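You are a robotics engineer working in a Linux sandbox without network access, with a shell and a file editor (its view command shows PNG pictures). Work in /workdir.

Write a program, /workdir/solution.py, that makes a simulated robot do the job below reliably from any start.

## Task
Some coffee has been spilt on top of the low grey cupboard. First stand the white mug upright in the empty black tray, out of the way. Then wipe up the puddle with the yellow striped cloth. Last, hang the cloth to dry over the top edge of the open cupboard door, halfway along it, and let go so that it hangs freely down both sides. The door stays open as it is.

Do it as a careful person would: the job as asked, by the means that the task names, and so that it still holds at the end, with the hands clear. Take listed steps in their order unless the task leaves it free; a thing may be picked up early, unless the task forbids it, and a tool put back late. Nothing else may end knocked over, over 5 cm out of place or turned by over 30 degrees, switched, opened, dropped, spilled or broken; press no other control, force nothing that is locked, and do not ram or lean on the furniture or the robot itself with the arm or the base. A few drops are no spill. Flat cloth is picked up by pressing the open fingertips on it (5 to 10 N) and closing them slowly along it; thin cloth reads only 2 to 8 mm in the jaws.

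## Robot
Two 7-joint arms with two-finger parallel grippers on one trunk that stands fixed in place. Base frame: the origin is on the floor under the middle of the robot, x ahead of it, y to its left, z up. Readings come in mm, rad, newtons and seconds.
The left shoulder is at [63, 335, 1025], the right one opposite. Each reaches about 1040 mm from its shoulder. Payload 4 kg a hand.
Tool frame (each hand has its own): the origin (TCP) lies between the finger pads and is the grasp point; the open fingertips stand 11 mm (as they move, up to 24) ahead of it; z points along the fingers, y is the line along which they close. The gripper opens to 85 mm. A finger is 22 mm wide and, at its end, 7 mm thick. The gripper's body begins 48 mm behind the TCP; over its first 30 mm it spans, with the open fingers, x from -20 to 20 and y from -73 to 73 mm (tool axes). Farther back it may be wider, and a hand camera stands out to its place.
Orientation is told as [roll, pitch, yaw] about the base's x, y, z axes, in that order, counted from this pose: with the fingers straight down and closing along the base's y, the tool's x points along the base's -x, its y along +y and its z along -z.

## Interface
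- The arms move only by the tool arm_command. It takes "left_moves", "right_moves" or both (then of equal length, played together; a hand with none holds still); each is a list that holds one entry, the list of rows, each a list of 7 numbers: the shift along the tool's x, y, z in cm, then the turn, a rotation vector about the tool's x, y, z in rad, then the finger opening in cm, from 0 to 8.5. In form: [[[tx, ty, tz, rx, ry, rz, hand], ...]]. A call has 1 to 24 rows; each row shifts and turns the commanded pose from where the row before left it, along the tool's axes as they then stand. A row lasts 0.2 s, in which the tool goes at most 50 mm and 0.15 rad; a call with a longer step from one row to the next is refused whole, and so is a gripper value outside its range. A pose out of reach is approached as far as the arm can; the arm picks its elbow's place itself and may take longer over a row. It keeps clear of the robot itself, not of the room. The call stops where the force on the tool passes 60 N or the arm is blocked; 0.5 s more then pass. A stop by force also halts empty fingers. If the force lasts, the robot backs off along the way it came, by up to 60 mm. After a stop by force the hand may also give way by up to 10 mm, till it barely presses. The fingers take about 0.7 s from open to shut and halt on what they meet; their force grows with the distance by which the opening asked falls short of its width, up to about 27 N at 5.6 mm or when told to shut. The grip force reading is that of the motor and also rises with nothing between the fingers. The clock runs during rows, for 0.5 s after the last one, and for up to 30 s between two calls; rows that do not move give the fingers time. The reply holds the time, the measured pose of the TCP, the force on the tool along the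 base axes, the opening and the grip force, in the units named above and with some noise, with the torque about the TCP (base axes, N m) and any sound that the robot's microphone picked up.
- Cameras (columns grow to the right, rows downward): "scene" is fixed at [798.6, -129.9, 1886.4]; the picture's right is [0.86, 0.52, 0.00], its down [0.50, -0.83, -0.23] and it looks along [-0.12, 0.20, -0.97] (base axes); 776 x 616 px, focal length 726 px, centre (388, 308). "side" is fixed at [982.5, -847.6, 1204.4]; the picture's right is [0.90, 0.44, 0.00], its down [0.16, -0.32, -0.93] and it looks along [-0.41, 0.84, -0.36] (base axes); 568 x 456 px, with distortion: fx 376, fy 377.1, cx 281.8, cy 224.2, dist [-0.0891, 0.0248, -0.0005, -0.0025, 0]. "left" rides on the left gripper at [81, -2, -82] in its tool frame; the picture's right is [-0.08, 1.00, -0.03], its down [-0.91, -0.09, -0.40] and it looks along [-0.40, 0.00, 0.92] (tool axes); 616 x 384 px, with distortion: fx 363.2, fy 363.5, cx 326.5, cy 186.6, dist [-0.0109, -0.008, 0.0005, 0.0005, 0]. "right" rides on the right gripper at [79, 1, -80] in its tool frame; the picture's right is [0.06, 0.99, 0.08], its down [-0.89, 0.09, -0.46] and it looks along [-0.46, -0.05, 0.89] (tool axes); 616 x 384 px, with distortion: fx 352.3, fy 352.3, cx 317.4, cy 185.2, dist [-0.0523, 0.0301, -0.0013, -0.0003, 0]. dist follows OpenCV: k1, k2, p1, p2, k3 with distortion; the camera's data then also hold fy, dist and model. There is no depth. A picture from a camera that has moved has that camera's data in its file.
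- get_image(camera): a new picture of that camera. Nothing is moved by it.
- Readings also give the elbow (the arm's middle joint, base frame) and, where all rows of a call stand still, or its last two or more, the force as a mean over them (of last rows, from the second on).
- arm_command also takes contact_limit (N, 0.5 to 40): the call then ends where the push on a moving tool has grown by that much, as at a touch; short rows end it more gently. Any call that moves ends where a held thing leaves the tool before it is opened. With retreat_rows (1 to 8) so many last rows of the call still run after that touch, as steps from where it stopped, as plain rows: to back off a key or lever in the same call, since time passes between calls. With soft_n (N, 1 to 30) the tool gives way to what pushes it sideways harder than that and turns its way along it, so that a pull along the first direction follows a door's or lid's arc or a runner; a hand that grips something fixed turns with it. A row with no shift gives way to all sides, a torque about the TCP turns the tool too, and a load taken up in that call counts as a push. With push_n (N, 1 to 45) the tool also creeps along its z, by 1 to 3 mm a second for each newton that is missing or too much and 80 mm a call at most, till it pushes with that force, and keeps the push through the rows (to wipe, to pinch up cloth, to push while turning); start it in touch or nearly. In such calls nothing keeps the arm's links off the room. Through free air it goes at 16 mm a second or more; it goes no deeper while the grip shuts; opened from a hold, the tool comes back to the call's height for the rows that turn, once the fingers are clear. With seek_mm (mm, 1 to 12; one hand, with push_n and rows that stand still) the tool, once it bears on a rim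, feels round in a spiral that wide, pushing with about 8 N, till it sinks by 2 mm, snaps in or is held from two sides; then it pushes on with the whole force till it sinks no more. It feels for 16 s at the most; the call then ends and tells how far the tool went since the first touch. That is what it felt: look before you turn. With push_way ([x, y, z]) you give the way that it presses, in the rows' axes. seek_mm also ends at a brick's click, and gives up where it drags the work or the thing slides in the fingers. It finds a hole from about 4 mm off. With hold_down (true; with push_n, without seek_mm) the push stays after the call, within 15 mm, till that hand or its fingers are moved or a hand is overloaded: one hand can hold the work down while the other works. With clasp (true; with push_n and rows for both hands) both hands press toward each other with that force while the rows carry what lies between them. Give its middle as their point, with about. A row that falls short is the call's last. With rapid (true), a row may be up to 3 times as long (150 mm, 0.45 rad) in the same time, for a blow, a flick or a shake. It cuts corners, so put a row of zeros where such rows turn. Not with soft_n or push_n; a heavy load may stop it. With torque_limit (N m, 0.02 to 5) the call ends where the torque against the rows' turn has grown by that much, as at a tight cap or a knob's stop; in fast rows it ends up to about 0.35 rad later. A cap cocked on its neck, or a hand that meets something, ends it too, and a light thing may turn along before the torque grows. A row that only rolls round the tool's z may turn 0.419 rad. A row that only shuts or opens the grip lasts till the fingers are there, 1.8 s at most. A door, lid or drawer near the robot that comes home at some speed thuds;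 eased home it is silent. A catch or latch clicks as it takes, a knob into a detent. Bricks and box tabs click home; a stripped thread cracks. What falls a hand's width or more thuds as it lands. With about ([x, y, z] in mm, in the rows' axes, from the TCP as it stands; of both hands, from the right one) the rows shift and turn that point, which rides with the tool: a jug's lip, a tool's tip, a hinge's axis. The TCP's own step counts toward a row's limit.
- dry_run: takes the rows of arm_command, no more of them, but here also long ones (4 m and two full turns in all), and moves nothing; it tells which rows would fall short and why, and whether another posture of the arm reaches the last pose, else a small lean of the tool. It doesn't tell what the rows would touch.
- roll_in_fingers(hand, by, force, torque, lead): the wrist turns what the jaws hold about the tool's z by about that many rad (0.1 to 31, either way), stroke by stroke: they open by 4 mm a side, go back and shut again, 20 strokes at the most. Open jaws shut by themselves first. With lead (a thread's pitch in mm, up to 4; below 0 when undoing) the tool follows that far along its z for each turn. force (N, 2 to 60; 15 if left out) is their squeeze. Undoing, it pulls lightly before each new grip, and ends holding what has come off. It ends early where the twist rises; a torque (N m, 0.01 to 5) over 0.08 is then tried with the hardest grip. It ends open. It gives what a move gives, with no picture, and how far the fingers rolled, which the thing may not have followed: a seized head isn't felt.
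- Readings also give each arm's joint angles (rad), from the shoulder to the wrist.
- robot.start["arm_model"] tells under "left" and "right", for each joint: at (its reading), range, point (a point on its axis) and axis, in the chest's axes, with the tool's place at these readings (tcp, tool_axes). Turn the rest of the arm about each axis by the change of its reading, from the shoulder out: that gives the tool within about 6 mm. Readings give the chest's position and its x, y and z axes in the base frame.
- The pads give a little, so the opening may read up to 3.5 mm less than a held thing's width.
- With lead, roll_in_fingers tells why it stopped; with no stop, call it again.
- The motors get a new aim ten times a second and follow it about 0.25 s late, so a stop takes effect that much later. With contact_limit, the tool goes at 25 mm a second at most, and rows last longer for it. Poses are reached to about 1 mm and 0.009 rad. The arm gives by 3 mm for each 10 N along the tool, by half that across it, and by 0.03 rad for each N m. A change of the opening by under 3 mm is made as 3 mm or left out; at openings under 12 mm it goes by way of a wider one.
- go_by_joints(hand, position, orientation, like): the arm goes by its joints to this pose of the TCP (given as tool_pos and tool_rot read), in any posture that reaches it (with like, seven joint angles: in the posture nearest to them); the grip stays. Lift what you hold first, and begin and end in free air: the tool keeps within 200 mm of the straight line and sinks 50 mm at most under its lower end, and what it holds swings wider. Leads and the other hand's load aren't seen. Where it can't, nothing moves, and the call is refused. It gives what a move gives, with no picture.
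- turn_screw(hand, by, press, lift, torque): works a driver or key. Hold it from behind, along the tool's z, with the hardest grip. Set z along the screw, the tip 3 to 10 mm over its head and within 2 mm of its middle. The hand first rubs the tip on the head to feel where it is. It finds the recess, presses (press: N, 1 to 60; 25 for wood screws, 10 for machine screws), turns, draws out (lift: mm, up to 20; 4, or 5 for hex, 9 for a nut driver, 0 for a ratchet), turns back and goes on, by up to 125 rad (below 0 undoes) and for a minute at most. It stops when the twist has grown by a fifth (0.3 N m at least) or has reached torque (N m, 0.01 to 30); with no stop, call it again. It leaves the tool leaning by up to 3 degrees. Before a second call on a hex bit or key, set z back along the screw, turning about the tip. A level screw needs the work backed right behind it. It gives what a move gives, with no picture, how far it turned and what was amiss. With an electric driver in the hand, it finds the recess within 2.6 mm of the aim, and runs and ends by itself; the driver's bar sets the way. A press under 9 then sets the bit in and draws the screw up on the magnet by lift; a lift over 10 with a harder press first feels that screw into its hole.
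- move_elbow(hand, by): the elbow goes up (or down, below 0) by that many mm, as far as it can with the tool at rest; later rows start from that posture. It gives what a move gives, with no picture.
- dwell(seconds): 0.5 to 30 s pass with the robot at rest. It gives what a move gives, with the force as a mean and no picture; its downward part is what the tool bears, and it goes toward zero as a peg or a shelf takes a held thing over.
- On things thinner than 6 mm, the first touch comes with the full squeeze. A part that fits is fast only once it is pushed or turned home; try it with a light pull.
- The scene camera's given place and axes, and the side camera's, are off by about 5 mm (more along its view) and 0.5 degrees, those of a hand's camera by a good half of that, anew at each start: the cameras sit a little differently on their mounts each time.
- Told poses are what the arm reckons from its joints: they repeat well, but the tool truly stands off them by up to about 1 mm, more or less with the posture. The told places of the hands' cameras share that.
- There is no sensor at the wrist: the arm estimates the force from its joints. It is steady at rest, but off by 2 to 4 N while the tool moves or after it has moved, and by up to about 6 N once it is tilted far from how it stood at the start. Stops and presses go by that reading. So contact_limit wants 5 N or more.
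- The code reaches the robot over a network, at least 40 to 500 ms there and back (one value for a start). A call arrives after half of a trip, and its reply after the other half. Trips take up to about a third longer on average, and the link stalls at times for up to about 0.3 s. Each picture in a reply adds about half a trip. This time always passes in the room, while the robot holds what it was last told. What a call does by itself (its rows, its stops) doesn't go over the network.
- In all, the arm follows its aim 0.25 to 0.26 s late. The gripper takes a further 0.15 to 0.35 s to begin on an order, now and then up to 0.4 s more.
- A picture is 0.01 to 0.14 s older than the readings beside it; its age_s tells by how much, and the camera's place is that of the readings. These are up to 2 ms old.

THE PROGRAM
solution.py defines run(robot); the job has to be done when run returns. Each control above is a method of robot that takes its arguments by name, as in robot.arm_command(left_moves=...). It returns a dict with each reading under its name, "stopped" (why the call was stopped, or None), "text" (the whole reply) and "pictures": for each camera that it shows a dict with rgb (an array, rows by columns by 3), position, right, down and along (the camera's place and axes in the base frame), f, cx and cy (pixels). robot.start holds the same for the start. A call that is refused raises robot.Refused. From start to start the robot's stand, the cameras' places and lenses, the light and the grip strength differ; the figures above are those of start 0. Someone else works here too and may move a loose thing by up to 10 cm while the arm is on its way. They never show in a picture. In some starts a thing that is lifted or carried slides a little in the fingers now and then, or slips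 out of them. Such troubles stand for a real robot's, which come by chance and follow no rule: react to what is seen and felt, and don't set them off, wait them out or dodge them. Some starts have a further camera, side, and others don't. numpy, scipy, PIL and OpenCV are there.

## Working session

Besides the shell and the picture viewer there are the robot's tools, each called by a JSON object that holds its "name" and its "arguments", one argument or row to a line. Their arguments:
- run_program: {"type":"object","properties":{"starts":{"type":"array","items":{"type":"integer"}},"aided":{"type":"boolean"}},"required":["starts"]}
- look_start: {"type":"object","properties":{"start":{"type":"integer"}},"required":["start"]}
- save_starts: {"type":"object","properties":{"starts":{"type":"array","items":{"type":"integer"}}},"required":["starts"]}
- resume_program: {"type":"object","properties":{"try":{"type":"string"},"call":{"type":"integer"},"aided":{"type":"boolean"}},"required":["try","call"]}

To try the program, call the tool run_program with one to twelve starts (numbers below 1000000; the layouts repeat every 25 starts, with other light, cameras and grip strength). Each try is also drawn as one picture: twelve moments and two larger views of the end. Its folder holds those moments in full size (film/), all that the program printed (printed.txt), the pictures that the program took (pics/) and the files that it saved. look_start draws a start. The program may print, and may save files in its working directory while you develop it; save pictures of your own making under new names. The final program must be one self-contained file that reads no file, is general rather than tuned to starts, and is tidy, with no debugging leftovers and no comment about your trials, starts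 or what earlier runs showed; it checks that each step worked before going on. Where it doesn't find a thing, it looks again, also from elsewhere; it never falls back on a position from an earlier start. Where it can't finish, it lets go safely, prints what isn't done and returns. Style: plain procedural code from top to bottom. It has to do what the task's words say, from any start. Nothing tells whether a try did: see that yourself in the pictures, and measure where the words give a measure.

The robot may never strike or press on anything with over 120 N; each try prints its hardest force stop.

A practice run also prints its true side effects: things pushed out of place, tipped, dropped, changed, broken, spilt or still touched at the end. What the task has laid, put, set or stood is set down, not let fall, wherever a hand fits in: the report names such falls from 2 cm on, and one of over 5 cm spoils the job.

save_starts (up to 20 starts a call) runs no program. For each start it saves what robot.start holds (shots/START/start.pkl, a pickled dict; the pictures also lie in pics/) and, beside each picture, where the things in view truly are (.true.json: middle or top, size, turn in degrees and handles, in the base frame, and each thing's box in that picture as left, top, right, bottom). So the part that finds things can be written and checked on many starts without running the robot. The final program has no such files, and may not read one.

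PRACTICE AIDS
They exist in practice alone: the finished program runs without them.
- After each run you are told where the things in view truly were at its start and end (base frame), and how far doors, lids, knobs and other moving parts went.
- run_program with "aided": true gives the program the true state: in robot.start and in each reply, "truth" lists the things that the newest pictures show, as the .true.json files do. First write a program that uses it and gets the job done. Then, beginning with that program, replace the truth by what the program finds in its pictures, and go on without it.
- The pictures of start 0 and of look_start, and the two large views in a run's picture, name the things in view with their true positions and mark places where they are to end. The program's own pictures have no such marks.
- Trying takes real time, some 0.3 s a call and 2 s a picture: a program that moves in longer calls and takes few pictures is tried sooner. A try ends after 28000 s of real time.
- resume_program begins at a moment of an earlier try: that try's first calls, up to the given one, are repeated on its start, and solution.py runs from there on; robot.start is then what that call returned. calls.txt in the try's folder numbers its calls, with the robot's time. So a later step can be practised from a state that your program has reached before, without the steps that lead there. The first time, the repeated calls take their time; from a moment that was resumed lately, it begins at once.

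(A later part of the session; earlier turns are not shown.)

```bash
cd /workdir && cat solution.py | sed -n 1,520p
```

```text
"""Stand the mug in the tray, wipe up the coffee, and hang the cloth over the open door.

Lengths are in mm and angles in rad, in the robot's base frame.
"""
import itertools

import cv2
import numpy as np
from scipy import ndimage, optimize
from scipy.spatial import KDTree
from scipy.spatial.transform import Rotation

UP = np.array([0.0, 0.0, 1.0])
FINGERS_DOWN = np.diag([-1.0, 1.0, -1.0])
HANDS = ("left", "right")
OTHER = {"left": "right", "right": "left"}
SIDE = {"left": 1.0, "right": -1.0}

MUG_STEP, WIPE_STEP, HANG_STEP = "stand the mug in the tray", "wipe up the puddle", "hang the cloth over the door"

# The robot's own measures.
SHOULDER = {"left": np.array([60.0, 330.0, 1025.0]), "right": np.array([60.0, -330.0, 1025.0])}
UPPER_ARM, FOREARM, WRIST_TO_TCP = 421.0, 314.0, 310.0
LEAST_REACH, EASY_REACH, FULL_REACH = 295.0, 690.0, 722.0
SHUT_TIP = 24.0
WIDE = 85.0
PLATE_FRONT, PLATE_END = 165.0, 462.0
# Points on the open hand in tool axes, along the edges of its fingers, its body and its camera.
HAND_OUTLINE = np.concatenate(
    [np.linspace(a, b, 8) * (x, y, 1) for x in (-1, 1) for y in (-1, 1)
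     for a, b in (((11, 50, 11), (20, 73, -48)), ((30, 30, -80), (35, 35, -250)))]
    + [np.linspace((98, -45, z), (98, 45, z), 8) for z in (-76, -110)])

# How the mug and the cloth are taken.
RIM_OPENING, MUG_LIFT = 30.0, 92.0
PINCH_OPENING, PINCH_INSET, PRESS = 56.0, 53.0, 8.0

# The newest readings, the opening last asked of each hand, and each hand camera's seat on its tool.
readings, opening, mount = {}, {}, {}


# ---------------------------------------------------------------- geometry

def unit(v):
    return np.asarray(v, float) / np.linalg.norm(v)


def level(v):
    return np.array([v[0], v[1], 0.0])


def at_height(p, z):
    return np.array([p[0], p[1], z], float)


def way(angle):
    return np.array([np.cos(angle), np.sin(angle), 0.0])


def bearing(v):
    return np.arctan2(v[1], v[0])


def left_of(v):
    return np.array([-v[1], v[0], 0.0])


def apart(p, q):
    return float(np.hypot(p[0] - q[0], p[1] - q[1]))


def wrapped(angle):
    return (angle + np.pi) % (2 * np.pi) - np.pi


def turn(vector):
    return Rotation.from_rotvec(vector).as_matrix()


def tool_axes(heading, lean=0.0, toward=None):
    """Fingers down with the camera on the side of heading, then the fingers leaned toward a bearing."""
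    toward = heading if toward is None else toward
    return turn(-lean * left_of(way(toward))) @ turn((heading + np.pi) * UP) @ FINGERS_DOWN


def tip_lead(width):
    """How far the fingertips stand ahead of the TCP at an opening."""
    return SHUT_TIP - 13.0 * (width / WIDE) ** 2.6


def stretch(hand, place, axes):
    """The line from the shoulder to the wrist at a pose."""
    return place - WRIST_TO_TCP * axes[:, 2] - SHOULDER[hand]


def posture(hand, place, axes, reach=EASY_REACH):
    """Joint angles of the elbow-up posture at a pose, and by how far (in rad) it is from comfortable."""
    wrist = stretch(hand, place, axes)
    far, out = np.linalg.norm(wrist), np.hypot(wrist[0], wrist[1])
    span = np.clip(far, 150.0, UPPER_ARM + FOREARM - 1)
    elbow = np.arccos((span ** 2 - UPPER_ARM ** 2 - FOREARM ** 2) / (2 * UPPER_ARM * FOREARM))
    pitch = np.arctan2(out, wrist[2]) - np.arctan2(FOREARM * np.sin(elbow), UPPER_ARM + FOREARM * np.cos(elbow))
    rest = (turn(bearing(wrist) * UP) @ turn([0, pitch + elbow, 0])).T @ axes @ turn(np.pi * UP)
    swing, bend = np.arctan2(rest[1, 2], rest[0, 2]), np.arccos(np.clip(rest[2, 2], -1, 1))
    roll = np.arctan2(rest[2, 1], -rest[2, 0])
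    sign = SIDE[hand]
    joints = [-sign * bearing(wrist), pitch, 0.0, elbow, sign * swing, bend, sign * roll]
    excess = [(far - reach) / 100, (230 - out) / 100, elbow - 2.3, abs(joints[0]) - 1.9,
              abs(swing) - 1.7, bend - 1.85, 0.25 - bend, abs(roll) - 2.5]
    return [float(q) for q in joints], sum(max(0.0, e) for e in excess)


def easy_axes(hand, places, heading, toward=None, least=-0.8, reach=EASY_REACH):
    """The least leaned tool axes with which the arm reaches all the places comfortably."""
    if toward is None:
        toward = bearing(np.mean(places, axis=0) - SHOULDER[hand])

    def effort(lean):
        axes = tool_axes(heading, lean, toward)
        return 10 * max(posture(hand, place, axes, reach)[1] for place in places) + abs(lean)

    return tool_axes(heading, min(np.arange(least, 1.1, 0.02), key=effort), toward)


def lean_of(axes):
    return float(np.arccos(np.clip(-axes[2, 2], -1, 1)))


# ---------------------------------------------------------------- moving

def pose(hand):
    axes = Rotation.from_euler("xyz", readings[hand + "_tool_rot"]).as_matrix() @ FINGERS_DOWN
    return np.array(readings[hand + "_tool_pos"], float), axes


def play(robot, hand, rows, **options):
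    """Play rows in as many calls as they need; gives the reason of a stop, or None."""
    for part in np.array_split(np.array(rows, float), (len(rows) + 23) // 24):
        try:
            readings.update(robot.arm_command(**{hand + "_moves": [part.tolist()]}, **options))
        except robot.Refused as refusal:
            return f"refused: {refusal}"
        if readings["stopped"]:
            return readings["stopped"]
    return None


def follow(robot, hand, path, step=35.0, **options):
    """Go in straight lines through (place, axes) pairs, by step mm a row; gives the reason of a stop."""
    place, axes = pose(hand)
    rows = []
    for goal, goal_axes in path:
        spin = Rotation.from_matrix(axes.T @ goal_axes).as_rotvec()
        count = int(max(np.linalg.norm(goal - place) / step, np.linalg.norm(spin) / 0.1)) + 1
        for _ in range(count):
            rows.append([*(axes.T @ (goal - place) / count / 10), *(spin / count), opening[hand] / 10])
            axes = axes @ turn(spin / count)
        place = goal
    return play(robot, hand, rows, **options)


def arrived(hand, place, axes):
    now, now_axes = pose(hand)
    return np.linalg.norm(now - place) < 12 and Rotation.from_matrix(now_axes.T @ axes).magnitude() < 0.1


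def swing_to(robot, hand, place, axes):
    """Go through free air into the elbow-up posture at a pose; tells whether the hand got there."""
    if arrived(hand, place, axes):
        return True
    orientation = Rotation.from_matrix(axes @ FINGERS_DOWN).as_euler("xyz")
    try:
        readings.update(robot.go_by_joints(hand=hand, position=place.tolist(), orientation=orientation.tolist(),
                                           like=posture(hand, place, axes)[0]))
    except robot.Refused:
        follow(robot, hand, [(place, axes)])
    return arrived(hand, place, axes)


def set_grip(robot, hand, width, rows=3):
    opening[hand] = width
    play(robot, hand, [[0, 0, 0, 0, 0, 0, width / 10]] * rows)


def touch_down(robot, hand, lowest, step=3.0):
    """Lower the hand gently, to a height at the most; tells whether it met something."""
    place, axes = pose(hand)
    return follow(robot, hand, [(at_height(place, lowest), axes)], step, contact_limit=6) is not None


def rise(robot, hand, z, step=30.0):
    """Lift the hand straight up to a height, leaning it farther if the reach asks for that."""
    place, axes = pose(hand)
    if place[2] < z - 5:
        goal = at_height(place, z)
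        if np.linalg.norm(stretch(hand, goal, axes)) > EASY_REACH + 15:
            axes = easy_axes(hand, [goal], bearing(left_of(axes[:, 1])))
        follow(robot, hand, [(goal, axes)], step)


def park(robot, hand):
    """Put the hand out of the way, high beside its own shoulder."""
    heading = 1.15 * SIDE[hand]
    swing_to(robot, hand, SHOULDER[hand] + 340 * way(heading), tool_axes(heading))


# ---------------------------------------------------------------- cameras

def prepared(pic, hand=None):
    """Add to a picture its brightness, its yellow and brown pixels and those that the own fingers hide."""
    rgb = pic["rgb"].astype(np.float32)
    soft = cv2.GaussianBlur(rgb, (0, 0), 0.8) + 3
    greyish = soft[(soft.min(2) > 0.6 * soft.max(2)) & (soft.max(2) > 50) & (soft.max(2) < 250)]
    if len(greyish) > 500:
        soft /= np.median(greyish / greyish[:, 1:2], axis=0)
    red, green, blue = soft[..., 0], soft[..., 1], soft[..., 2]
    tint = (red - blue) / red
    hue = (green - blue) / np.maximum(red - blue, 1)
    hidden = np.zeros(red.shape, np.uint8)
    if hand is not None:
        place, axes = pose(hand)
        half = readings[hand + "_grip_width"] / 2
        outline = [(half - 2, tip_lead(2 * half) + 3), (half + 11, tip_lead(2 * half) + 3),
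                   (half + 24, -22), (75, -55), (max(half - 22, -2), -55)]
        for sign in (-1, 1):
            finger = np.array([(x, sign * y, z) for y, z in outline for x in (-14, 14)])
            pixels = np.stack(project(pic, place + finger @ axes.T), -1)
            cv2.fillConvexPoly(hidden, cv2.convexHull(pixels.astype(np.int32)), 1)
    return dict(pic, light=np.log(rgb.mean(2) + 12), white=np.log(soft.min(2) + 9), tint=tint, hidden=hidden,
                yellow=(tint > 0.3) & (red - blue > 14) & (hue > 0.55) & (hue < 1.15),
                brown=(tint > 0.4) & (red - blue > 14) & (hue > 0.1) & (hue < 0.69))


def picture(robot, camera):
    return prepared(robot.get_image(camera=camera)["pictures"][camera], camera if camera in HANDS else None)


def viewing_pose(hand, eye, target, facing, slack=320):
    """(effort, place, axes) of a pose whose camera, on the side of facing, looks from near eye at target."""
    seat, sight = mount[hand]
    inward = unit(level(SHOULDER[hand] - eye))
    choices = []
    for shift in range(-min(slack, 120), slack + 1, 40):
        spot = eye + shift * inward
        gaze = unit(target - spot)
        for twist in np.arange(-0.8, 0.81, 0.2):
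            upright = tool_axes(facing + twist)
            lean = np.arccos(np.clip(upright @ sight @ gaze, -1, 1))
            axes = turn(lean * unit(np.cross(upright @ sight, gaze) + 1e-9)) @ upright
            place = spot - axes @ seat
            joints, strain = posture(hand, place, axes)
            effort = 10 * strain + abs(shift) / 100 + 0.3 * abs(joints[6]) + lean ** 2 + 2.5 * twist ** 2
            choices.append((effort, place, axes))
    return min(choices, key=lambda choice: choice[0])


def look(robot, hand, views, facings):
    """A picture for each (eye, target) pair, all taken with the easiest of the facings."""
    plans = [[viewing_pose(hand, eye, target, facing) for eye, target in views] for facing in facings]
    pics = []
    for _, place, axes in min(plans, key=lambda plan: sum(view[0] for view in plan)):
        swing_to(robot, hand, place, axes)
        pics.append(picture(robot, hand))
    return pics


def project(pic, points):
    """Pixel columns and rows of points; those behind the camera or far aside land outside the picture."""
    rel = np.asarray(points, float) - pic["position"]
    depth = np.maximum(rel @ pic["along"], 1e-3)
    x, y = np.clip(rel @ pic["right"] / depth, -1.6, 1.6), np.clip(rel @ pic["down"] / depth, -1.6, 1.6)
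    k1, k2, p1, p2, k3 = pic.get("dist", np.zeros(5))
    r2 = np.minimum(x * x + y * y, 1.8)
    gain = 1 + r2 * (k1 + r2 * (k2 + r2 * k3))
    col = (x * gain + 2 * p1 * x * y + p2 * (r2 + 2 * x * x)) * pic["f"] + pic["cx"]
    row = (y * gain + p1 * (r2 + 2 * y * y) + 2 * p2 * x * y) * pic.get("fy", pic["f"]) + pic["cy"]
    return col, row


def grid(centre, along, half_length, half_width, cell):
    """Points of a level rectangle; columns run along the given way, rows to its left."""
    u = np.arange(-half_length, half_length + cell / 2, cell)
    v = np.arange(-half_width, half_width + cell / 2, cell)
    return centre + u[None, :, None] * along + v[:, None, None] * left_of(along)


def sample(pic, layer, points):
    """What a layer of the picture shows at a grid of points, and which of the points are in view."""
    image = pic[layer].astype(np.float32)
    col, row = (pixel.astype(np.float32) for pixel in project(pic, points))
    seen = (col > 1) & (col < image.shape[1] - 2) & (row > 1) & (row < image.shape[0] - 2)
    values = cv2.remap(image, col, row, cv2.INTER_LINEAR, borderMode=cv2.BORDER_REPLICATE)
    return values, seen & (cv2.remap(pic["hidden"], col, row, cv2.INTER_NEAREST) == 0)


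# ---------------------------------------------------------------- finding things

def largest_blob(mask, gap):
    """The largest connected part of a mask, with gaps up to so many cells closed and holes filled."""
    disc = cv2.getStructuringElement(cv2.MORPH_ELLIPSE, (gap | 1, gap | 1))
    labels, count = ndimage.label(cv2.morphologyEx(mask.astype(np.uint8), cv2.MORPH_CLOSE, disc))
    if count == 0:
        return np.zeros(mask.shape, bool)
    return ndimage.binary_fill_holes(labels == 1 + np.argmax(np.bincount(labels.ravel())[1:]))


def find_cloth(pic, near, span=450.0):
    """The cloth as it shows on the level of near: its points, their middle and the picture itself."""
    points = grid(near, way(0), span, span, 3.0)
    yellow, seen = sample(pic, "yellow", points)
    blob = largest_blob(ndimage.binary_opening((yellow > 0.5) & seen), 9)
    if blob.sum() * 9 < 5000:
        return None
    return dict(points=points[blob], middle=points[blob].mean(0), pic=pic)


def cloth_corner(cloth, toward):
    """The place at which to pinch the corner that points most nearly toward a point, and the way into the cloth."""
    box = cv2.boxPoints(cv2.minAreaRect(cloth["points"][:, :2].astype(np.float32)))
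    outward = unit(level(min(box, key=lambda corner: apart(corner, toward)) - box.mean(0)))
    reach = cloth["points"] @ outward
    return cloth["points"][np.abs(reach.max() - PINCH_INSET - reach) < 6].mean(0), -outward


def cloth_tip(cloth, inward, tray):
    """The same for a crumpled cloth: the bit that sticks out farthest, by preference in front and off the tray."""
    points, spokes = cloth["points"], cloth["points"] - cloth["middle"]
    merit = np.linalg.norm(spokes, axis=1) - 0.3 * spokes @ inward + 3 * np.minimum(outside_tray(tray, points), 80)
    tip = points[np.argmax(merit)]
    near = points[np.linalg.norm(points - tip, axis=1) < 50]
    into = way(bearing(near.mean(0) - tip))
    return tip + 18 * into, into


def cloth_moved(pic, cloth, near):
    """Whether a close picture shows cloth where none lay before, or bare top where it did."""
    points = grid(near, way(0), 120, 120, 3.0)
    yellow, seen = sample(pic, "yellow", points)
    yellow = ndimage.binary_opening((yellow > 0.5) & seen)
    from_before = KDTree(cloth["points"]).query(points)[0]
    was_bare = (from_before > 15) & sample(cloth["pic"], "yellow", points)[1]
    from_now = 3 * ndimage.distance_transform_edt(~yellow & seen)
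    return np.sum(yellow & was_bare) + np.sum((from_before < 3) & (from_now > 15)) > 25


def top_height(first, second, near):
    """The level on which the coloured things of two pictures coincide."""
    def likeness(z):
        points = grid(at_height(near, z), way(0), 330, 330, 5.0)
        (a, seen_a), (b, seen_b) = sample(first, "tint", points), sample(second, "tint", points)
        a, b = np.clip(a[seen_a & seen_b] - 0.2, 0, 0.35), np.clip(b[seen_a & seen_b] - 0.2, 0, 0.35)
        return 2 * (a @ b) / (a @ a + b @ b + 10)

    rough = max(near[2] + np.arange(-120, 121, 6.0), key=likeness)
    z = max(rough + np.arange(-5, 6.0), key=likeness)
    return z if likeness(z) > 0.8 else None


def find_puddle(pics, cloth):
    """The brown patch beside the cloth on which all the pictures agree."""
    points = grid(cloth["middle"], way(0), 600, 600, 3.0)
    votes, views = np.zeros(points.shape[:2]), np.zeros(points.shape[:2])
    for pic in pics:
        brown, seen = sample(pic, "brown", points)
        votes += (brown > 0.5) & seen
        views += seen
    blob = largest_blob(ndimage.binary_opening((votes == views) & (views >= 2)), 5)
    if not 400 < blob.sum() * 9 < 30000:
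        return None
    middle = points[blob].mean(0)
    return dict(middle=middle, radius=float(np.linalg.norm(points[blob] - middle, axis=1).max()))


def find_front(pics, inside):
    """The top's front edge, between a place on the top and the robot: a point of it and the way inward."""
    depths = np.arange(-420, 0, 3.0)
    best = 0.12, None
    for angle in bearing(inside) + np.radians(np.arange(-66, 66, 0.75)):
        inward = way(angle)
        points = inside + depths[:, None, None] * inward + np.arange(-600, 601, 12.0)[:, None] * left_of(inward)
        total, count = 0.0, 0.0
        for pic in pics:
            light, seen = sample(pic, "light", points)
            both = seen[3:] & seen[:-3]
            total += (np.clip(light[3:] - light[:-3], -0.3, 0.3) * both).sum(1) / 0.3
            count += both.sum(1)
        score = ndimage.uniform_filter1d(total / np.maximum(count, 60 * len(pics)), 3)
        score[inside @ inward + depths[3:] < PLATE_FRONT + 80] = 0
        k = int(np.argmax(score))
        if score[k] > best[0]:
            best = score[k], dict(point=inside + (depths[k] + 4.5) * inward, inward=inward)
    return best[1]


def depth_on_top(front, points):
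    return (points - front["point"]) @ front["inward"]


def find_tray(pics, front, near):
    """The dark oblong with a brighter surround on all four sides."""
    cell, band = 5.0, 4
    best = 0.25, None
    for angle in bearing(front["inward"]) + np.radians(np.arange(-40, 41, 4)):
        points = grid(at_height(near, front["point"][2] + 35), way(angle), 600, 600, cell)
        layers = [sample(pic, "light", points) for pic in pics]
        views = sum(seen * 1.0 for _, seen in layers)
        light = sum((light - np.median(pic["light"])) * seen for (light, seen), pic in zip(layers, pics))
        on_top = depth_on_top(front, points) > 100
        sizes = [(int(half), int(half * 0.74)) for half in np.arange(150, 200, 10) / cell]
        for cols, rows in sizes + [size[::-1] for size in sizes]:
            steps = []
            for axis, half, box in ((1, cols, (band, 2 * rows - 5)), (0, rows, (2 * cols - 5, band))):
                weight = cv2.blur(views, box)
                mean = np.where(weight > 0.3, cv2.blur(light, box) / np.maximum(weight, 0.3), np.nan)
                for sign in (-1, 1):
                    step = np.roll(mean, sign * (half + 3), axis) - np.roll(mean, sign * (half - 3), axis)
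                    steps.append(np.minimum(np.nan_to_num(step), 1.0))
            score = (np.min(steps, axis=0) + 0.5 * np.mean(steps, axis=0)) / 1.5 * on_top
            at = np.unravel_index(np.argmax(score), score.shape)
            if score[at] > best[0]:
                best = score[at], dict(middle=points[at], axes=np.array([way(angle), left_of(way(angle))]),
                                       half=np.array([cols, rows]) * cell)
    return best[1]


def outside_tray(tray, points):
    """How far points lie outside the tray's outline; below zero inside."""
    return (np.abs((points - tray["middle"]) @ tray["axes"].T) - tray["half"]).max(-1)


def rim_score(pic, middle, radius, axis=UP):
    """How much of a circle round an upright or a level axis shows as a thin bright ring."""
    angles, first = np.arange(72)[:, None] * np.pi / 36, left_of(way(bearing(axis)))
    spokes = np.cos(angles) * first + np.sin(angles) * np.cross(axis, first)
    light, seen = sample(pic, "light", middle + (radius + np.array([-4.5, -1, 1, 4.5]))[:, None, None] * spokes)
    ring, seen = (light[1] + light[2]) / 2, seen.all(0)
    steps = np.tanh((ring - light[0]) / 0.15) + np.tanh((ring - light[3]) / 0.15)
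    return float(steps @ seen) / 2 / max(seen.sum(), 50)


def find_rim(pic, near, span, radii=(32, 35, 38, 41, 44)):
    """The mug's rim as it shows on the level of near: (middle, radius), or None."""
    cell = 2.0
    points = grid(near, way(0), span + 50, span + 50, cell)
    light, seen = sample(pic, "light", points)
    grey = seen & (sample(pic, "tint", points)[0] < 0.3)
    ridges = []
    for angle in np.arange(12) * np.pi / 12:
        offset = 4.5 / cell * np.array([np.sin(angle), np.cos(angle)])
        beside = np.maximum(*(ndimage.shift(light, sign * offset, order=1, mode="nearest") for sign in (-1, 1)))
        ridges.append(cv2.dilate(np.tanh(np.maximum(light - beside, 0) / 0.12) * grey, np.ones((2, 2))))
    guesses = []
    for radius in radii:
        votes = sum(np.roll(ridges[k % 12], np.rint(radius / cell * way(k * np.pi / 12)[1::-1]).astype(int), (0, 1))
                    for k in range(24))
        peaks = np.argwhere(votes == ndimage.maximum_filter(votes, 15))
        guesses += [(votes[tuple(at)], *points[tuple(at)][:2], radius) for at in peaks]
    fits = []
    for guess in sorted(guesses, reverse=True)[:6]:
        first = np.array(guess[1:])
        fits.append(optimize.minimize(lambda v: -rim_score(pic, at_height(v, near[2]), v[2]), first,
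                                      method="Nelder-Mead", bounds=np.transpose([first - [9, 9, 3], first + [9, 9, 3]]),
                                      options=dict(initial_simplex=np.vstack([first, first - 2 * np.eye(3)]),
                                                   xatol=0.1, fatol=1e-3)))
    fit = min(fits, key=lambda f: f.fun)
    return (at_height(fit.x, near[2]), float(fit.x[2])) if -fit.fun > 0.45 else None


def rim_in_space(sightings):
    """Join two (picture, rim) sightings into the rim's true middle and radius; None if they disagree."""
    lines = []
    for pic, (middle, radius) in sightings:
        eye = pic["position"]
        rate = np.append(middle[:2] - eye[:2], radius) / (middle[2] - eye[2])
        lines.append((np.append(eye[:2], 0.0) - rate * eye[2], rate))
    (base_a, rate_a), (base_b, rate_b) = lines
    spread = rate_a - rate_b
    if np.linalg.norm(spread) < 0.15:
        return None
    z = (base_b - base_a) @ spread / (spread @ spread)
    a, b = base_a + z * rate_a, base_b + z * rate_b
    return (at_height(b, z), float(b[2])) if np.linalg.norm(a - b) < 6 else None


def find_mug(pics, near, span):
    """The rim's middle and radius from two pictures, or None."""
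    rims = [find_rim(pic, near, span) for pic in pics]
    rim = None if None in rims else rim_in_space(zip(pics, rims))
    return rim if rim is not None and abs(rim[0][2] - near[2]) < 40 else None


def find_handle(pics, middle, radius):
    """The bearing of the mug's handle: the bright bar that stands out from its wall."""
    def bar(angle):
        points = grid(middle - 14 * UP + (radius + 20) * way(angle), way(angle), 10, 12, 2.0)
        total = 0.0
        for pic in pics:
            light, seen = sample(pic, "light", points)
            step = light[5:8].mean(0) - np.maximum(light[0], light[-1])
            total += np.tanh(step / 0.15) @ (seen.all(0) & (sample(pic, "tint", points)[0].max(0) < 0.4))
        return total

    return max(np.arange(90) * np.pi / 45, key=bar)


def outline_score(pic, poses, radius, gap):
    """How well a lying mug shows at each (x, y, z, bearing, length): an edge all round and plain white inside."""
    middle, angle, length = poses[:, None, :3], poses[:, 3:4], poses[:, 4:, None]
    axis, across = (np.stack([np.cos(a), np.sin(a), 0 * a], -1) for a in (angle, angle + np.pi / 2))
    aside, above = (np.sum((pic["position"] - middle) * v, -1) for v in (across, UP))

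    def spokes(angles):
        angles = (np.arctan2(aside, above) + angles)[..., None]
        return np.cos(angles) * UP + np.sin(angles) * across

    def edge(points, normals):
        (inner, seen_a), (outer, seen_b) = (sample(pic, "white", points + s * gap * normals) for s in (-1, 1))
        return np.tanh(np.abs(inner - outer) / 0.12) * (seen_a & seen_b)

    spread = np.linspace(-1, 1, 5 if gap > 3 else 15)
```

```bash
cd /workdir && cat solution.py | sed -n 520,900p
```

```text
    spread = np.linspace(-1, 1, 5 if gap > 3 else 15)
    lengthwise = 0.42 * length * spread[:, None] * axis
    parts, rough = [], []
    for sign in (-1, 1):
        grazed = spokes(sign * np.arccos(radius / np.hypot(aside, above)))
        parts.append(edge(middle + radius * grazed + lengthwise, grazed).mean(1))
        parts.append(edge(middle + radius * spokes(1.1 * spread) + sign * length / 2 * axis, axis).mean(1))
        inside = middle + radius * spokes(0.7 * sign * spread) + 0.7 * lengthwise
        white, seen = sample(pic, "white", inside)
        rough.append((edge(inside, axis) + edge(inside, across) / 2 + ~seen
                      + np.clip(np.median(pic["white"]) - white, 0, 1)).mean(1))
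    return (np.mean(parts, axis=0) + np.min(parts, axis=0)) / 2 - np.mean(rough, axis=0) / 2


def find_lying_mug(pics, near, span, radius, length):
    """A mug that lies on its side, its axis about level with near; the axis may be either way round."""
    def ranked(poses, gap):
        scores = np.concatenate([np.mean([outline_score(pic, part, radius, gap) for pic in pics], axis=0)
                                 for part in np.array_split(poses, len(poses) // 20000 + 1)])
        return poses[np.argsort(-scores)], scores.max()

    def lattice(*values):
        return np.stack(np.meshgrid(*values), -1).reshape(-1, 5)

    shifts = np.arange(-span, span, 6.0)
    poses, _ = ranked(lattice(near[0] + shifts, near[1] + shifts, near[2], np.arange(18) * np.pi / 18, length), 5.0)
    for count, step, gap in ((100, 3.0, 4.0), (20, 2.0, 3.0), (10, 1.5, 2.0), (5, 1.0, 2.0), (5, 0.5, 1.5)):
        nearby = lattice(*np.outer([1, 1, 1.5, 0.022, 1.5], [-step, 0, step]))
        poses, score = ranked((poses[:count, None] + nearby).reshape(-1, 5), gap)
    return dict(middle=poses[0, :3], axis=way(poses[0, 3]), length=poses[0, 4], radius=radius) if score > 0.5 else None


def sideways_error(pic, mug, across):
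    """How far a close picture shows a lying mug off its place, in a direction square to the view."""
    shifts = np.arange(-12, 12.1, 0.5)
    poses = np.array([[*(mug["middle"] + shift * across), bearing(mug["axis"]), mug["length"]] for shift in shifts])
    scores = sum(outline_score(pic, poses, mug["radius"] + more, 1.5) for more in np.arange(-2, 2.1, 0.5))
    return shifts[np.argmax(scores)]


def open_end(pics, mug):
    """The way in which a lying mug's mouth points: its lip steps sharply into shade, while its foot is rounded."""
    def sharpness(axis):
        end = mug["middle"] + mug["length"] / 2 * axis
        pic = max(pics, key=lambda pic: unit(pic["position"] - end) @ axis)
        sight = unit(pic["position"] - end)
        if sight @ axis < 0.15:
            return 0.75
        aside, angles = unit(np.cross(axis, sight)), np.linspace(-0.7, 0.7, 15)[:, None, None]
        lip = end + mug["radius"] * (np.cos(angles) * np.cross(aside, axis) + np.sin(angles) * aside)
        light = sample(pic, "light", lip + np.arange(-24, 15.0)[:, None] * axis)[0]
        return np.median((light[:, :-3] - light[:, 3:]).max(1))

    return max(mug["axis"], -mug["axis"], key=sharpness)


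def door_evidence(pic, points, cell):
    """Where a grid whose columns run along the door shows a bright strip as wide as the door's top edge."""
    light, seen = sample(pic, "light", points)
    light = cv2.blur(light, (3, 1))
    inner, outer = int(round(5.5 / cell)), int(round(13 / cell))
    steps = [np.roll(light, sign * inner, 0) - np.roll(light, sign * outer, 0) for sign in (-1, 1)]
    seen = np.roll(seen, outer, 0) & np.roll(seen, -outer, 0)
    seen[:outer] = seen[-outer:] = False
    return np.tanh(np.array(steps) / 0.12) * seen, seen


def find_strip(pic, front, z, near, span):
    """The door's top edge as it shows on level z: where it leaves the front edge, and its bearing."""
    foot = at_height(near - depth_on_top(front, near) * front["inward"], z)
    best = 0.3, None
    for angle in bearing(-front["inward"]) + np.radians(np.arange(-50, 50.1, 0.5)):
        points = grid(foot - 240 * front["inward"], way(angle), 190, span, 2.0)[:, ::5]
        score = door_evidence(pic, points, 2.0)[0].min(0).mean(1)
        score = ndimage.uniform_filter1d(score, 3)
        k = int(np.argmax(score))
        if score[k] > best[0]:
            best = score[k], (points[k].mean(0), angle)
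    return best[1]


def find_door(pics, front, near):
    """The door's top edge from two pictures taken from either side of it."""
    guess = front["point"][2] - 25
    strips = [find_strip(pic, front, guess, near, 260) for pic in pics]
    if None in strips or abs(strips[0][1] - strips[1][1]) > 0.04:
        return None
    along = way((strips[0][1] + strips[1][1]) / 2)
    across = left_of(along)
    eyes = [pic["position"] for pic in pics]
    slopes = [(point - eye) @ across / (guess - eye[2]) for (point, _), eye in zip(strips, eyes)]
    if abs(slopes[0] - slopes[1]) < 0.15:
        return None
    lift = (strips[1][0] - strips[0][0]) @ across / (slopes[0] - slopes[1])
    point = strips[0][0] + lift * (slopes[0] * across + UP)
    hinge = point - along * depth_on_top(front, point) / (along @ front["inward"])
    points = grid(hinge + 400 * along, along, 400, 20, 2.0)
    evidence = [door_evidence(pic, points, 2.0) for pic in pics]
    seen = sum(seen[10] * 1.0 for _, seen in evidence)
    strip = sum(steps[:, 10].min(0) for steps, _ in evidence)
    end = int(np.argmax(np.cumsum(strip - 0.35 * seen)))
    if abs(lift) > 40 or not 150 < end < 380 or not seen[end + 8]:
        return None
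    return dict(middle=hinge + end * along, along=along, length=2.0 * end)


def hanging_part(pic, door, out):
    """How far down the cloth hangs on one side of the door, and how far it is off the door's middle."""
    lengths, drops = np.arange(-220, 221, 3.0), np.arange(0, 400, 3.0)
    points = door["middle"] + 32 * out + lengths[:, None] * door["along"] - drops[:, None, None] * UP
    yellow, seen = sample(pic, "yellow", points)
    if seen[drops < 200][:, np.abs(lengths) < 70].mean() < 0.6:
        return None
    rows, cols = np.nonzero(largest_blob(ndimage.binary_opening((yellow > 0.5) & seen), 9))
    if len(rows) < 100 or rows.min() > 12:
        return 0.0, 0.0
    return float(drops[rows.max()]), float(lengths[cols].mean())


def stain(pic, puddle):
    """How much of the puddle's colour shows around its place, in square mm of full brown; None if hidden."""
    reach = puddle["radius"] + 45
    points = grid(puddle["middle"], way(0), 250, 250, 2.0)
    tint, seen = sample(pic, "tint", points)
    distance = np.linalg.norm(points - puddle["middle"], axis=-1)
    patches = ndimage.label(ndimage.binary_dilation(sample(pic, "yellow", points)[0] > 0.5, iterations=8))[0]
    cloth = (patches > 0) & np.isin(patches, patches[distance > reach + 40])
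    seen &= ~cloth & (distance < reach)
    if seen[distance < puddle["radius"]].mean() < 0.85:
        return None
    excess = cv2.GaussianBlur(tint, (0, 0), 1.5) - np.percentile(tint[seen], 40)
    return float(4 * excess[seen & (excess > 0.08)].sum())


# ---------------------------------------------------------------- looking round

def nearer_hand(*places):
    return min(HANDS, key=lambda hand: max(apart(SHOULDER[hand], place) for place in places))


def take_turn(robot, hand):
    """Clear the room for one hand by parking the other."""
    park(robot, OTHER[hand])
    return hand


def overview(robot, hand, aim, inward):
    """Two pictures of the top around a place, from high above its left and its right."""
    views = [(aim + 520 * UP + sign * 130 * left_of(inward), aim + sign * 80 * left_of(inward)) for sign in (1, -1)]
    return look(robot, take_turn(robot, hand), views, [bearing(inward)])


def glimpses(robot):
    """Rough sightings of the cloth, first by the fixed cameras and then by the hands: (middle, way inward)."""
    waist = 0.73 * SHOULDER["left"][2]
    sources = [(camera, 0.0) for camera in ("scene", "side") if camera in robot.start["pictures"]]
    for camera, angle in sources + [("left", 0.3), ("right", -0.4), ("left", 1.0), ("right", -1.0)]:
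        ahead = at_height(750 * way(angle), waist)
        if camera in HANDS:
            pic, = look(robot, take_turn(robot, camera), [(ahead + 550 * UP - 200 * way(angle), ahead)], [angle])
        else:
            pic = picture(robot, camera)
        cloth = find_cloth(pic, ahead, 900)
        if cloth is not None:
            front = find_front([pic], cloth["middle"])
            yield cloth["middle"], unit(level(cloth["middle"])) if front is None else front["inward"]


def survey(robot):
    """Find the cupboard's top with the cloth and the puddle on it; None if that fails."""
    for middle, inward in glimpses(robot):
        for aside in (240, 100, -240):
            aim = middle + aside * left_of(inward) - 25 * inward
            hand = nearer_hand(aim + 100 * left_of(inward))
            pics = overview(robot, hand, aim, inward)
            z = top_height(*pics, middle)
            if z is None:
                continue
            cloths = [cloth for cloth in (find_cloth(pic, at_height(middle, z)) for pic in pics) if cloth]
            cloth = max(cloths, key=lambda found: len(found["points"]), default=None)
            puddle = cloth and find_puddle(pics, cloth)
            front = puddle and find_front(pics, cloth["middle"])
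            if front:
                return dict(z=z, front=front, puddle=puddle, cloth=cloth, pics=pics)
    return None


# ---------------------------------------------------------------- the mug

def rim_grip(hand, rim, radius, handle, tray):
    """The place on the mug's wall to pinch, clear of the handle and the tray, and the tool's axes there."""
    heading = bearing(rim - SHOULDER[hand])

    def room(side):
        clear = abs(outside_tray(tray, rim + radius * way(side)))
        return min(abs(wrapped(side - handle)), 1.2) + min(clear, 70) / 50

    spot = rim + (radius - 1.5) * way(max(heading + np.pi / 2, heading - np.pi / 2, key=room))
    as_far = at_height(SHOULDER[hand] + apart(tray["middle"], SHOULDER[hand]) * way(heading), rim[2] + 90)
    axes = easy_axes(hand, [spot, as_far], heading, heading, least=0.3, reach=EASY_REACH - 20)
    if lean_of(axes) > 0.75:
        axes = easy_axes(hand, [spot - 10 * way(heading), as_far], heading, heading, least=0.75, reach=FULL_REACH)
    return spot, axes


def backed_off(place, axes, height):
    """The place that lies so much higher, back along the fingers."""
    return place + height * (UP - level(axes[:, 2]))


def grasp_mug(robot, hand, rim, radius, tray, pics):
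    """Pinch the mug's wall at the rim; gives the rim's middle at that moment, or None."""
    set_grip(robot, hand, 0.0)
    handle = find_handle(pics, rim, radius)
    spot, axes = rim_grip(hand, rim, radius, handle, tray)
    swing_to(robot, hand, backed_off(spot, axes, 150), axes)
    close = False
    for _ in range(6):
        pic = picture(robot, hand)
        sighting = find_rim(pic, rim, 130, [radius])
        if sighting is None:
            return None
        moved, rim = apart(sighting[0], rim), sighting[0]
        if moved > 15:
            handle = find_handle([pic], rim, radius)
        spot, axes = rim_grip(hand, rim, radius, handle, tray)
        if close and moved < 10:
            break
        close = moved < 15
        follow(robot, hand, [(backed_off(spot, axes, 55 if close else 150), axes)])
    else:
        return None

    nib = axes @ [-11.0, 0.0, SHUT_TIP]
    follow(robot, hand, [(spot + 18 * UP - nib, axes)], 15)
    if not touch_down(robot, hand, spot[2] - 16 - nib[2], 2.0):
        return None
    felt = np.clip(pose(hand)[0][2] + nib[2], spot[2] - 3, spot[2] + 6)
    rim, spot = at_height(rim, felt), at_height(spot, felt)
    lean = lean_of(axes)
    depth = 38.5 * np.cos(lean) - 8.5 * np.sin(lean)
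    place = spot - depth * UP - nib - (11 - 16 * lean) * unit(level(axes[:, 2]))
    follow(robot, hand, [(place + (depth + 12) * UP, axes)], 15)
    set_grip(robot, hand, RIM_OPENING)
    sighting = find_rim(picture(robot, hand), rim, 110, [radius])
    if sighting is not None and apart(sighting[0], rim) > 10:
        return None
    if touch_down(robot, hand, place[2], 5.0) and pose(hand)[0][2] > place[2] + depth / 3:
        return None
    set_grip(robot, hand, 0.0, 5)
    return rim if 2.5 < readings[hand + "_grip_width"] < 18 else None


def holding(hand):
    return opening[hand] == 0 and readings[hand + "_grip_width"] > 0.7


def lift_mug(robot, hand, inward):
    """Lift the held mug above the tray's wall, drawing it nearer while the stretched arm is too weak for it."""
    start, axes = pose(hand)
    stages = [(15 * UP, 8), (MUG_LIFT * UP - 25 * level(axes[:, 2]), 15)]
    drawn = 0
    while stages and holding(hand) and drawn <= 140:
        lift, step = stages[0]
        follow(robot, hand, [(start + lift - drawn * inward, axes)], step)
        if pose(hand)[0][2] > start[2] + 0.9 * lift[2] - 2:
            stages.pop(0)
        else:
            drawn += 20
    return holding(hand) and not stages


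def carry_mug(robot, hand, rim, tray, inward):
    """Take the held mug over the tray's wall and lower it until it stands; if it gets caught, put it back."""
    start, axes = pose(hand)
    if lift_mug(robot, hand, inward):
        lifted = at_height(pose(hand)[0], start[2] + MUG_LIFT)
        target = at_height(tray["middle"] - min(10 + apart(lifted, start) / 2, 60) * inward, rim[2])
        spin = turn(wrapped(bearing(target - SHOULDER[hand]) - bearing(rim - SHOULDER[hand])) * UP)
        caught = (follow(robot, hand, [(target + spin @ (start - rim) + MUG_LIFT * UP, spin @ axes)], 20)
                  or touch_down(robot, hand, start[2] + 40, 5.0))
        if caught and holding(hand):
            follow(robot, hand, [(at_height(pose(hand)[0], lifted[2] + 15), pose(hand)[1]), (lifted, axes)], 15)
    if holding(hand):
        touch_down(robot, hand, start[2] - 10, 2.5)


def move_upright_mug(robot, top, tray, pics, rim, radius):
    """Take the standing mug by its rim into the tray, and withdraw the hand."""
    hand = take_turn(robot, nearer_hand(rim, tray["middle"]))
    rim = grasp_mug(robot, hand, rim, radius, tray, pics)
    if rim is not None:
        carry_mug(robot, hand, rim, tray, top["front"]["inward"])
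    set_grip(robot, hand, RIM_OPENING, 5)
    place, axes = pose(hand)
    follow(robot, hand, [(place + 40 * UP, axes), (backed_off(place, axes, 150), axes)], 20)
    set_grip(robot, hand, WIDE)


def high_above(hand, place, axes, top):
    """A place from which the hand can swing clear of all that stands on the top, drawn in to stay within reach."""
    high = at_height(place, top["z"] + 290)
    wrist = stretch(hand, high, axes)
    return high - np.clip(np.linalg.norm(wrist) - 450, 0, 120) * unit(level(wrist))


def trouble(hand, place, axes, top, tray):
    """How awkward a low pose of the open hand is for the arm, and how much of the hand it puts into things."""
    places = place, place - 70 * axes[:, 2], high_above(hand, place, axes, top)
    strain = max(posture(hand, spot, axes, FULL_REACH - 10)[1] for spot in places)
    if strain > 0.2:
        return np.inf
    points = place + HAND_OUTLINE @ axes.T
    height, depth = points[:, 2] - top["z"], depth_on_top(top["front"], points)
    clash = (height < 0) | (depth > 2 * depth_on_top(top["front"], tray["middle"]))
    clash |= (height < 62) & (np.abs(outside_tray(tray, points) + 17) < 20)
    return 10 * strain + 0.5 * clash.sum()


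def plan_righting(mug, top, tray):
    """(hand, grip, goal) that stands a lying mug in the tray, or else turns its mouth toward the robot."""
    middle, axis, inward = mug["middle"], mug["axis"], top["front"]["inward"]
    standing = at_height(tray["middle"] - 30 * inward, top["z"] + mug["length"] / 2)
    goals = []
    for angle in np.arange(-np.pi, np.pi, 0.26):
        spin = turn(angle * UP)
        goals.append((0.2 * abs(angle), standing, spin @ turn(-np.pi / 2 * left_of(axis))))
        for spot in (top["cloth"]["middle"] - 30 * inward, standing):
            if apart(spot, middle) > 80 or abs(angle) > 0.5:
                cost = 8 + 0.2 * abs(angle) + 4 * abs(spin @ axis @ inward + 0.7)
                goals.append((cost, at_height(spot, middle[2]), spin))
    best = 24.0, None
    for slant, roll, sign in itertools.product(np.arange(-0.75, 0.76, 0.15), np.arange(-0.75, 0.76, 0.15), (-1, 1)):
        out = np.cos(roll) * UP + np.sin(roll) * left_of(axis)
        y, z = sign * np.cross(axis, out), -np.cos(slant) * out - np.sin(slant) * axis
        axes = np.transpose([np.cross(y, z), y, z])
        offset = (mug["length"] / 2 - 22) * np.clip(slant / 0.45, -1, 1) * axis + (mug["radius"] - 39) * out
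        for hand in HANDS:
            picking = trouble(hand, middle + offset, axes, top, tray) + 2 * roll ** 2
            for cost, spot, spin in goals:
                goal = spot + spin @ offset, spin @ axes
                cost += picking + lean_of(goal[1]) ** 2
                if cost < best[0] and lean_of(goal[1]) < 1.3:
                    cost += trouble(hand, *goal, top, tray)
                    best = min(best, (cost, (hand, (middle + offset, axes), goal)), key=lambda plan: plan[0])
    return best[1]


def move_lying_mug(robot, top, tray, mug):
    """Take a fallen mug round its body, set it down the better way round, and withdraw the hand."""
    inward = top["front"]["inward"]
    eyes = [mug["middle"] + 280 * UP + sign * 210 * mug["axis"] for sign in (1, -1)]
    views = [(eye - max(0.0, (eye - tray["middle"]) @ inward - 90) * inward, mug["middle"]) for eye in eyes]
    pics = look(robot, take_turn(robot, nearer_hand(mug["middle"])), views, [bearing(inward)])
    mug = find_lying_mug(pics, mug["middle"], 30, mug["radius"], mug["length"])
    plan = mug and plan_righting(dict(mug, axis=open_end(pics, mug)), top, tray)
    if plan is None:
        return
    hand, (place, axes), (goal, goal_axes) = plan
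    if not swing_to(robot, take_turn(robot, hand), high_above(hand, place, axes, top), axes):
        return
    follow(robot, hand, [(place - 90 * axes[:, 2] + 50 * UP, axes), (place - 70 * axes[:, 2], axes)], 20)
    error = sideways_error(picture(robot, hand), mug, axes[:, 1])
    place = place + error * axes[:, 1]
    follow(robot, hand, [(place - 55 * axes[:, 2], axes), (place, axes)], 5, contact_limit=12)
    if np.linalg.norm(pose(hand)[0] - place) < 12:
        set_grip(robot, hand, 0.0, 5)
    if readings[hand + "_grip_width"] > 1.8 * mug["radius"] and holding(hand):
        if lift_mug(robot, hand, inward):
            follow(robot, hand, [(high_above(hand, place, axes, top), axes)], 15)
        if not (holding(hand) and swing_to(robot, hand, high_above(hand, goal, goal_axes, top), goal_axes)):
            goal, goal_axes = place, axes
        if holding(hand) and not follow(robot, hand, [(goal + 110 * UP, goal_axes), (goal + 40 * UP, goal_axes)], 15):
            touch_down(robot, hand, goal[2] - 25)
    set_grip(robot, hand, WIDE, 5)
    place, axes = pose(hand)
    follow(robot, hand, [(place - 60 * axes[:, 2], axes), (high_above(hand, place, axes, top), axes)], 15)


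def stand_mug(robot, top):
    """Stand the mug in the tray and note the tray's place; tells whether the mug is seen upright inside it."""
```

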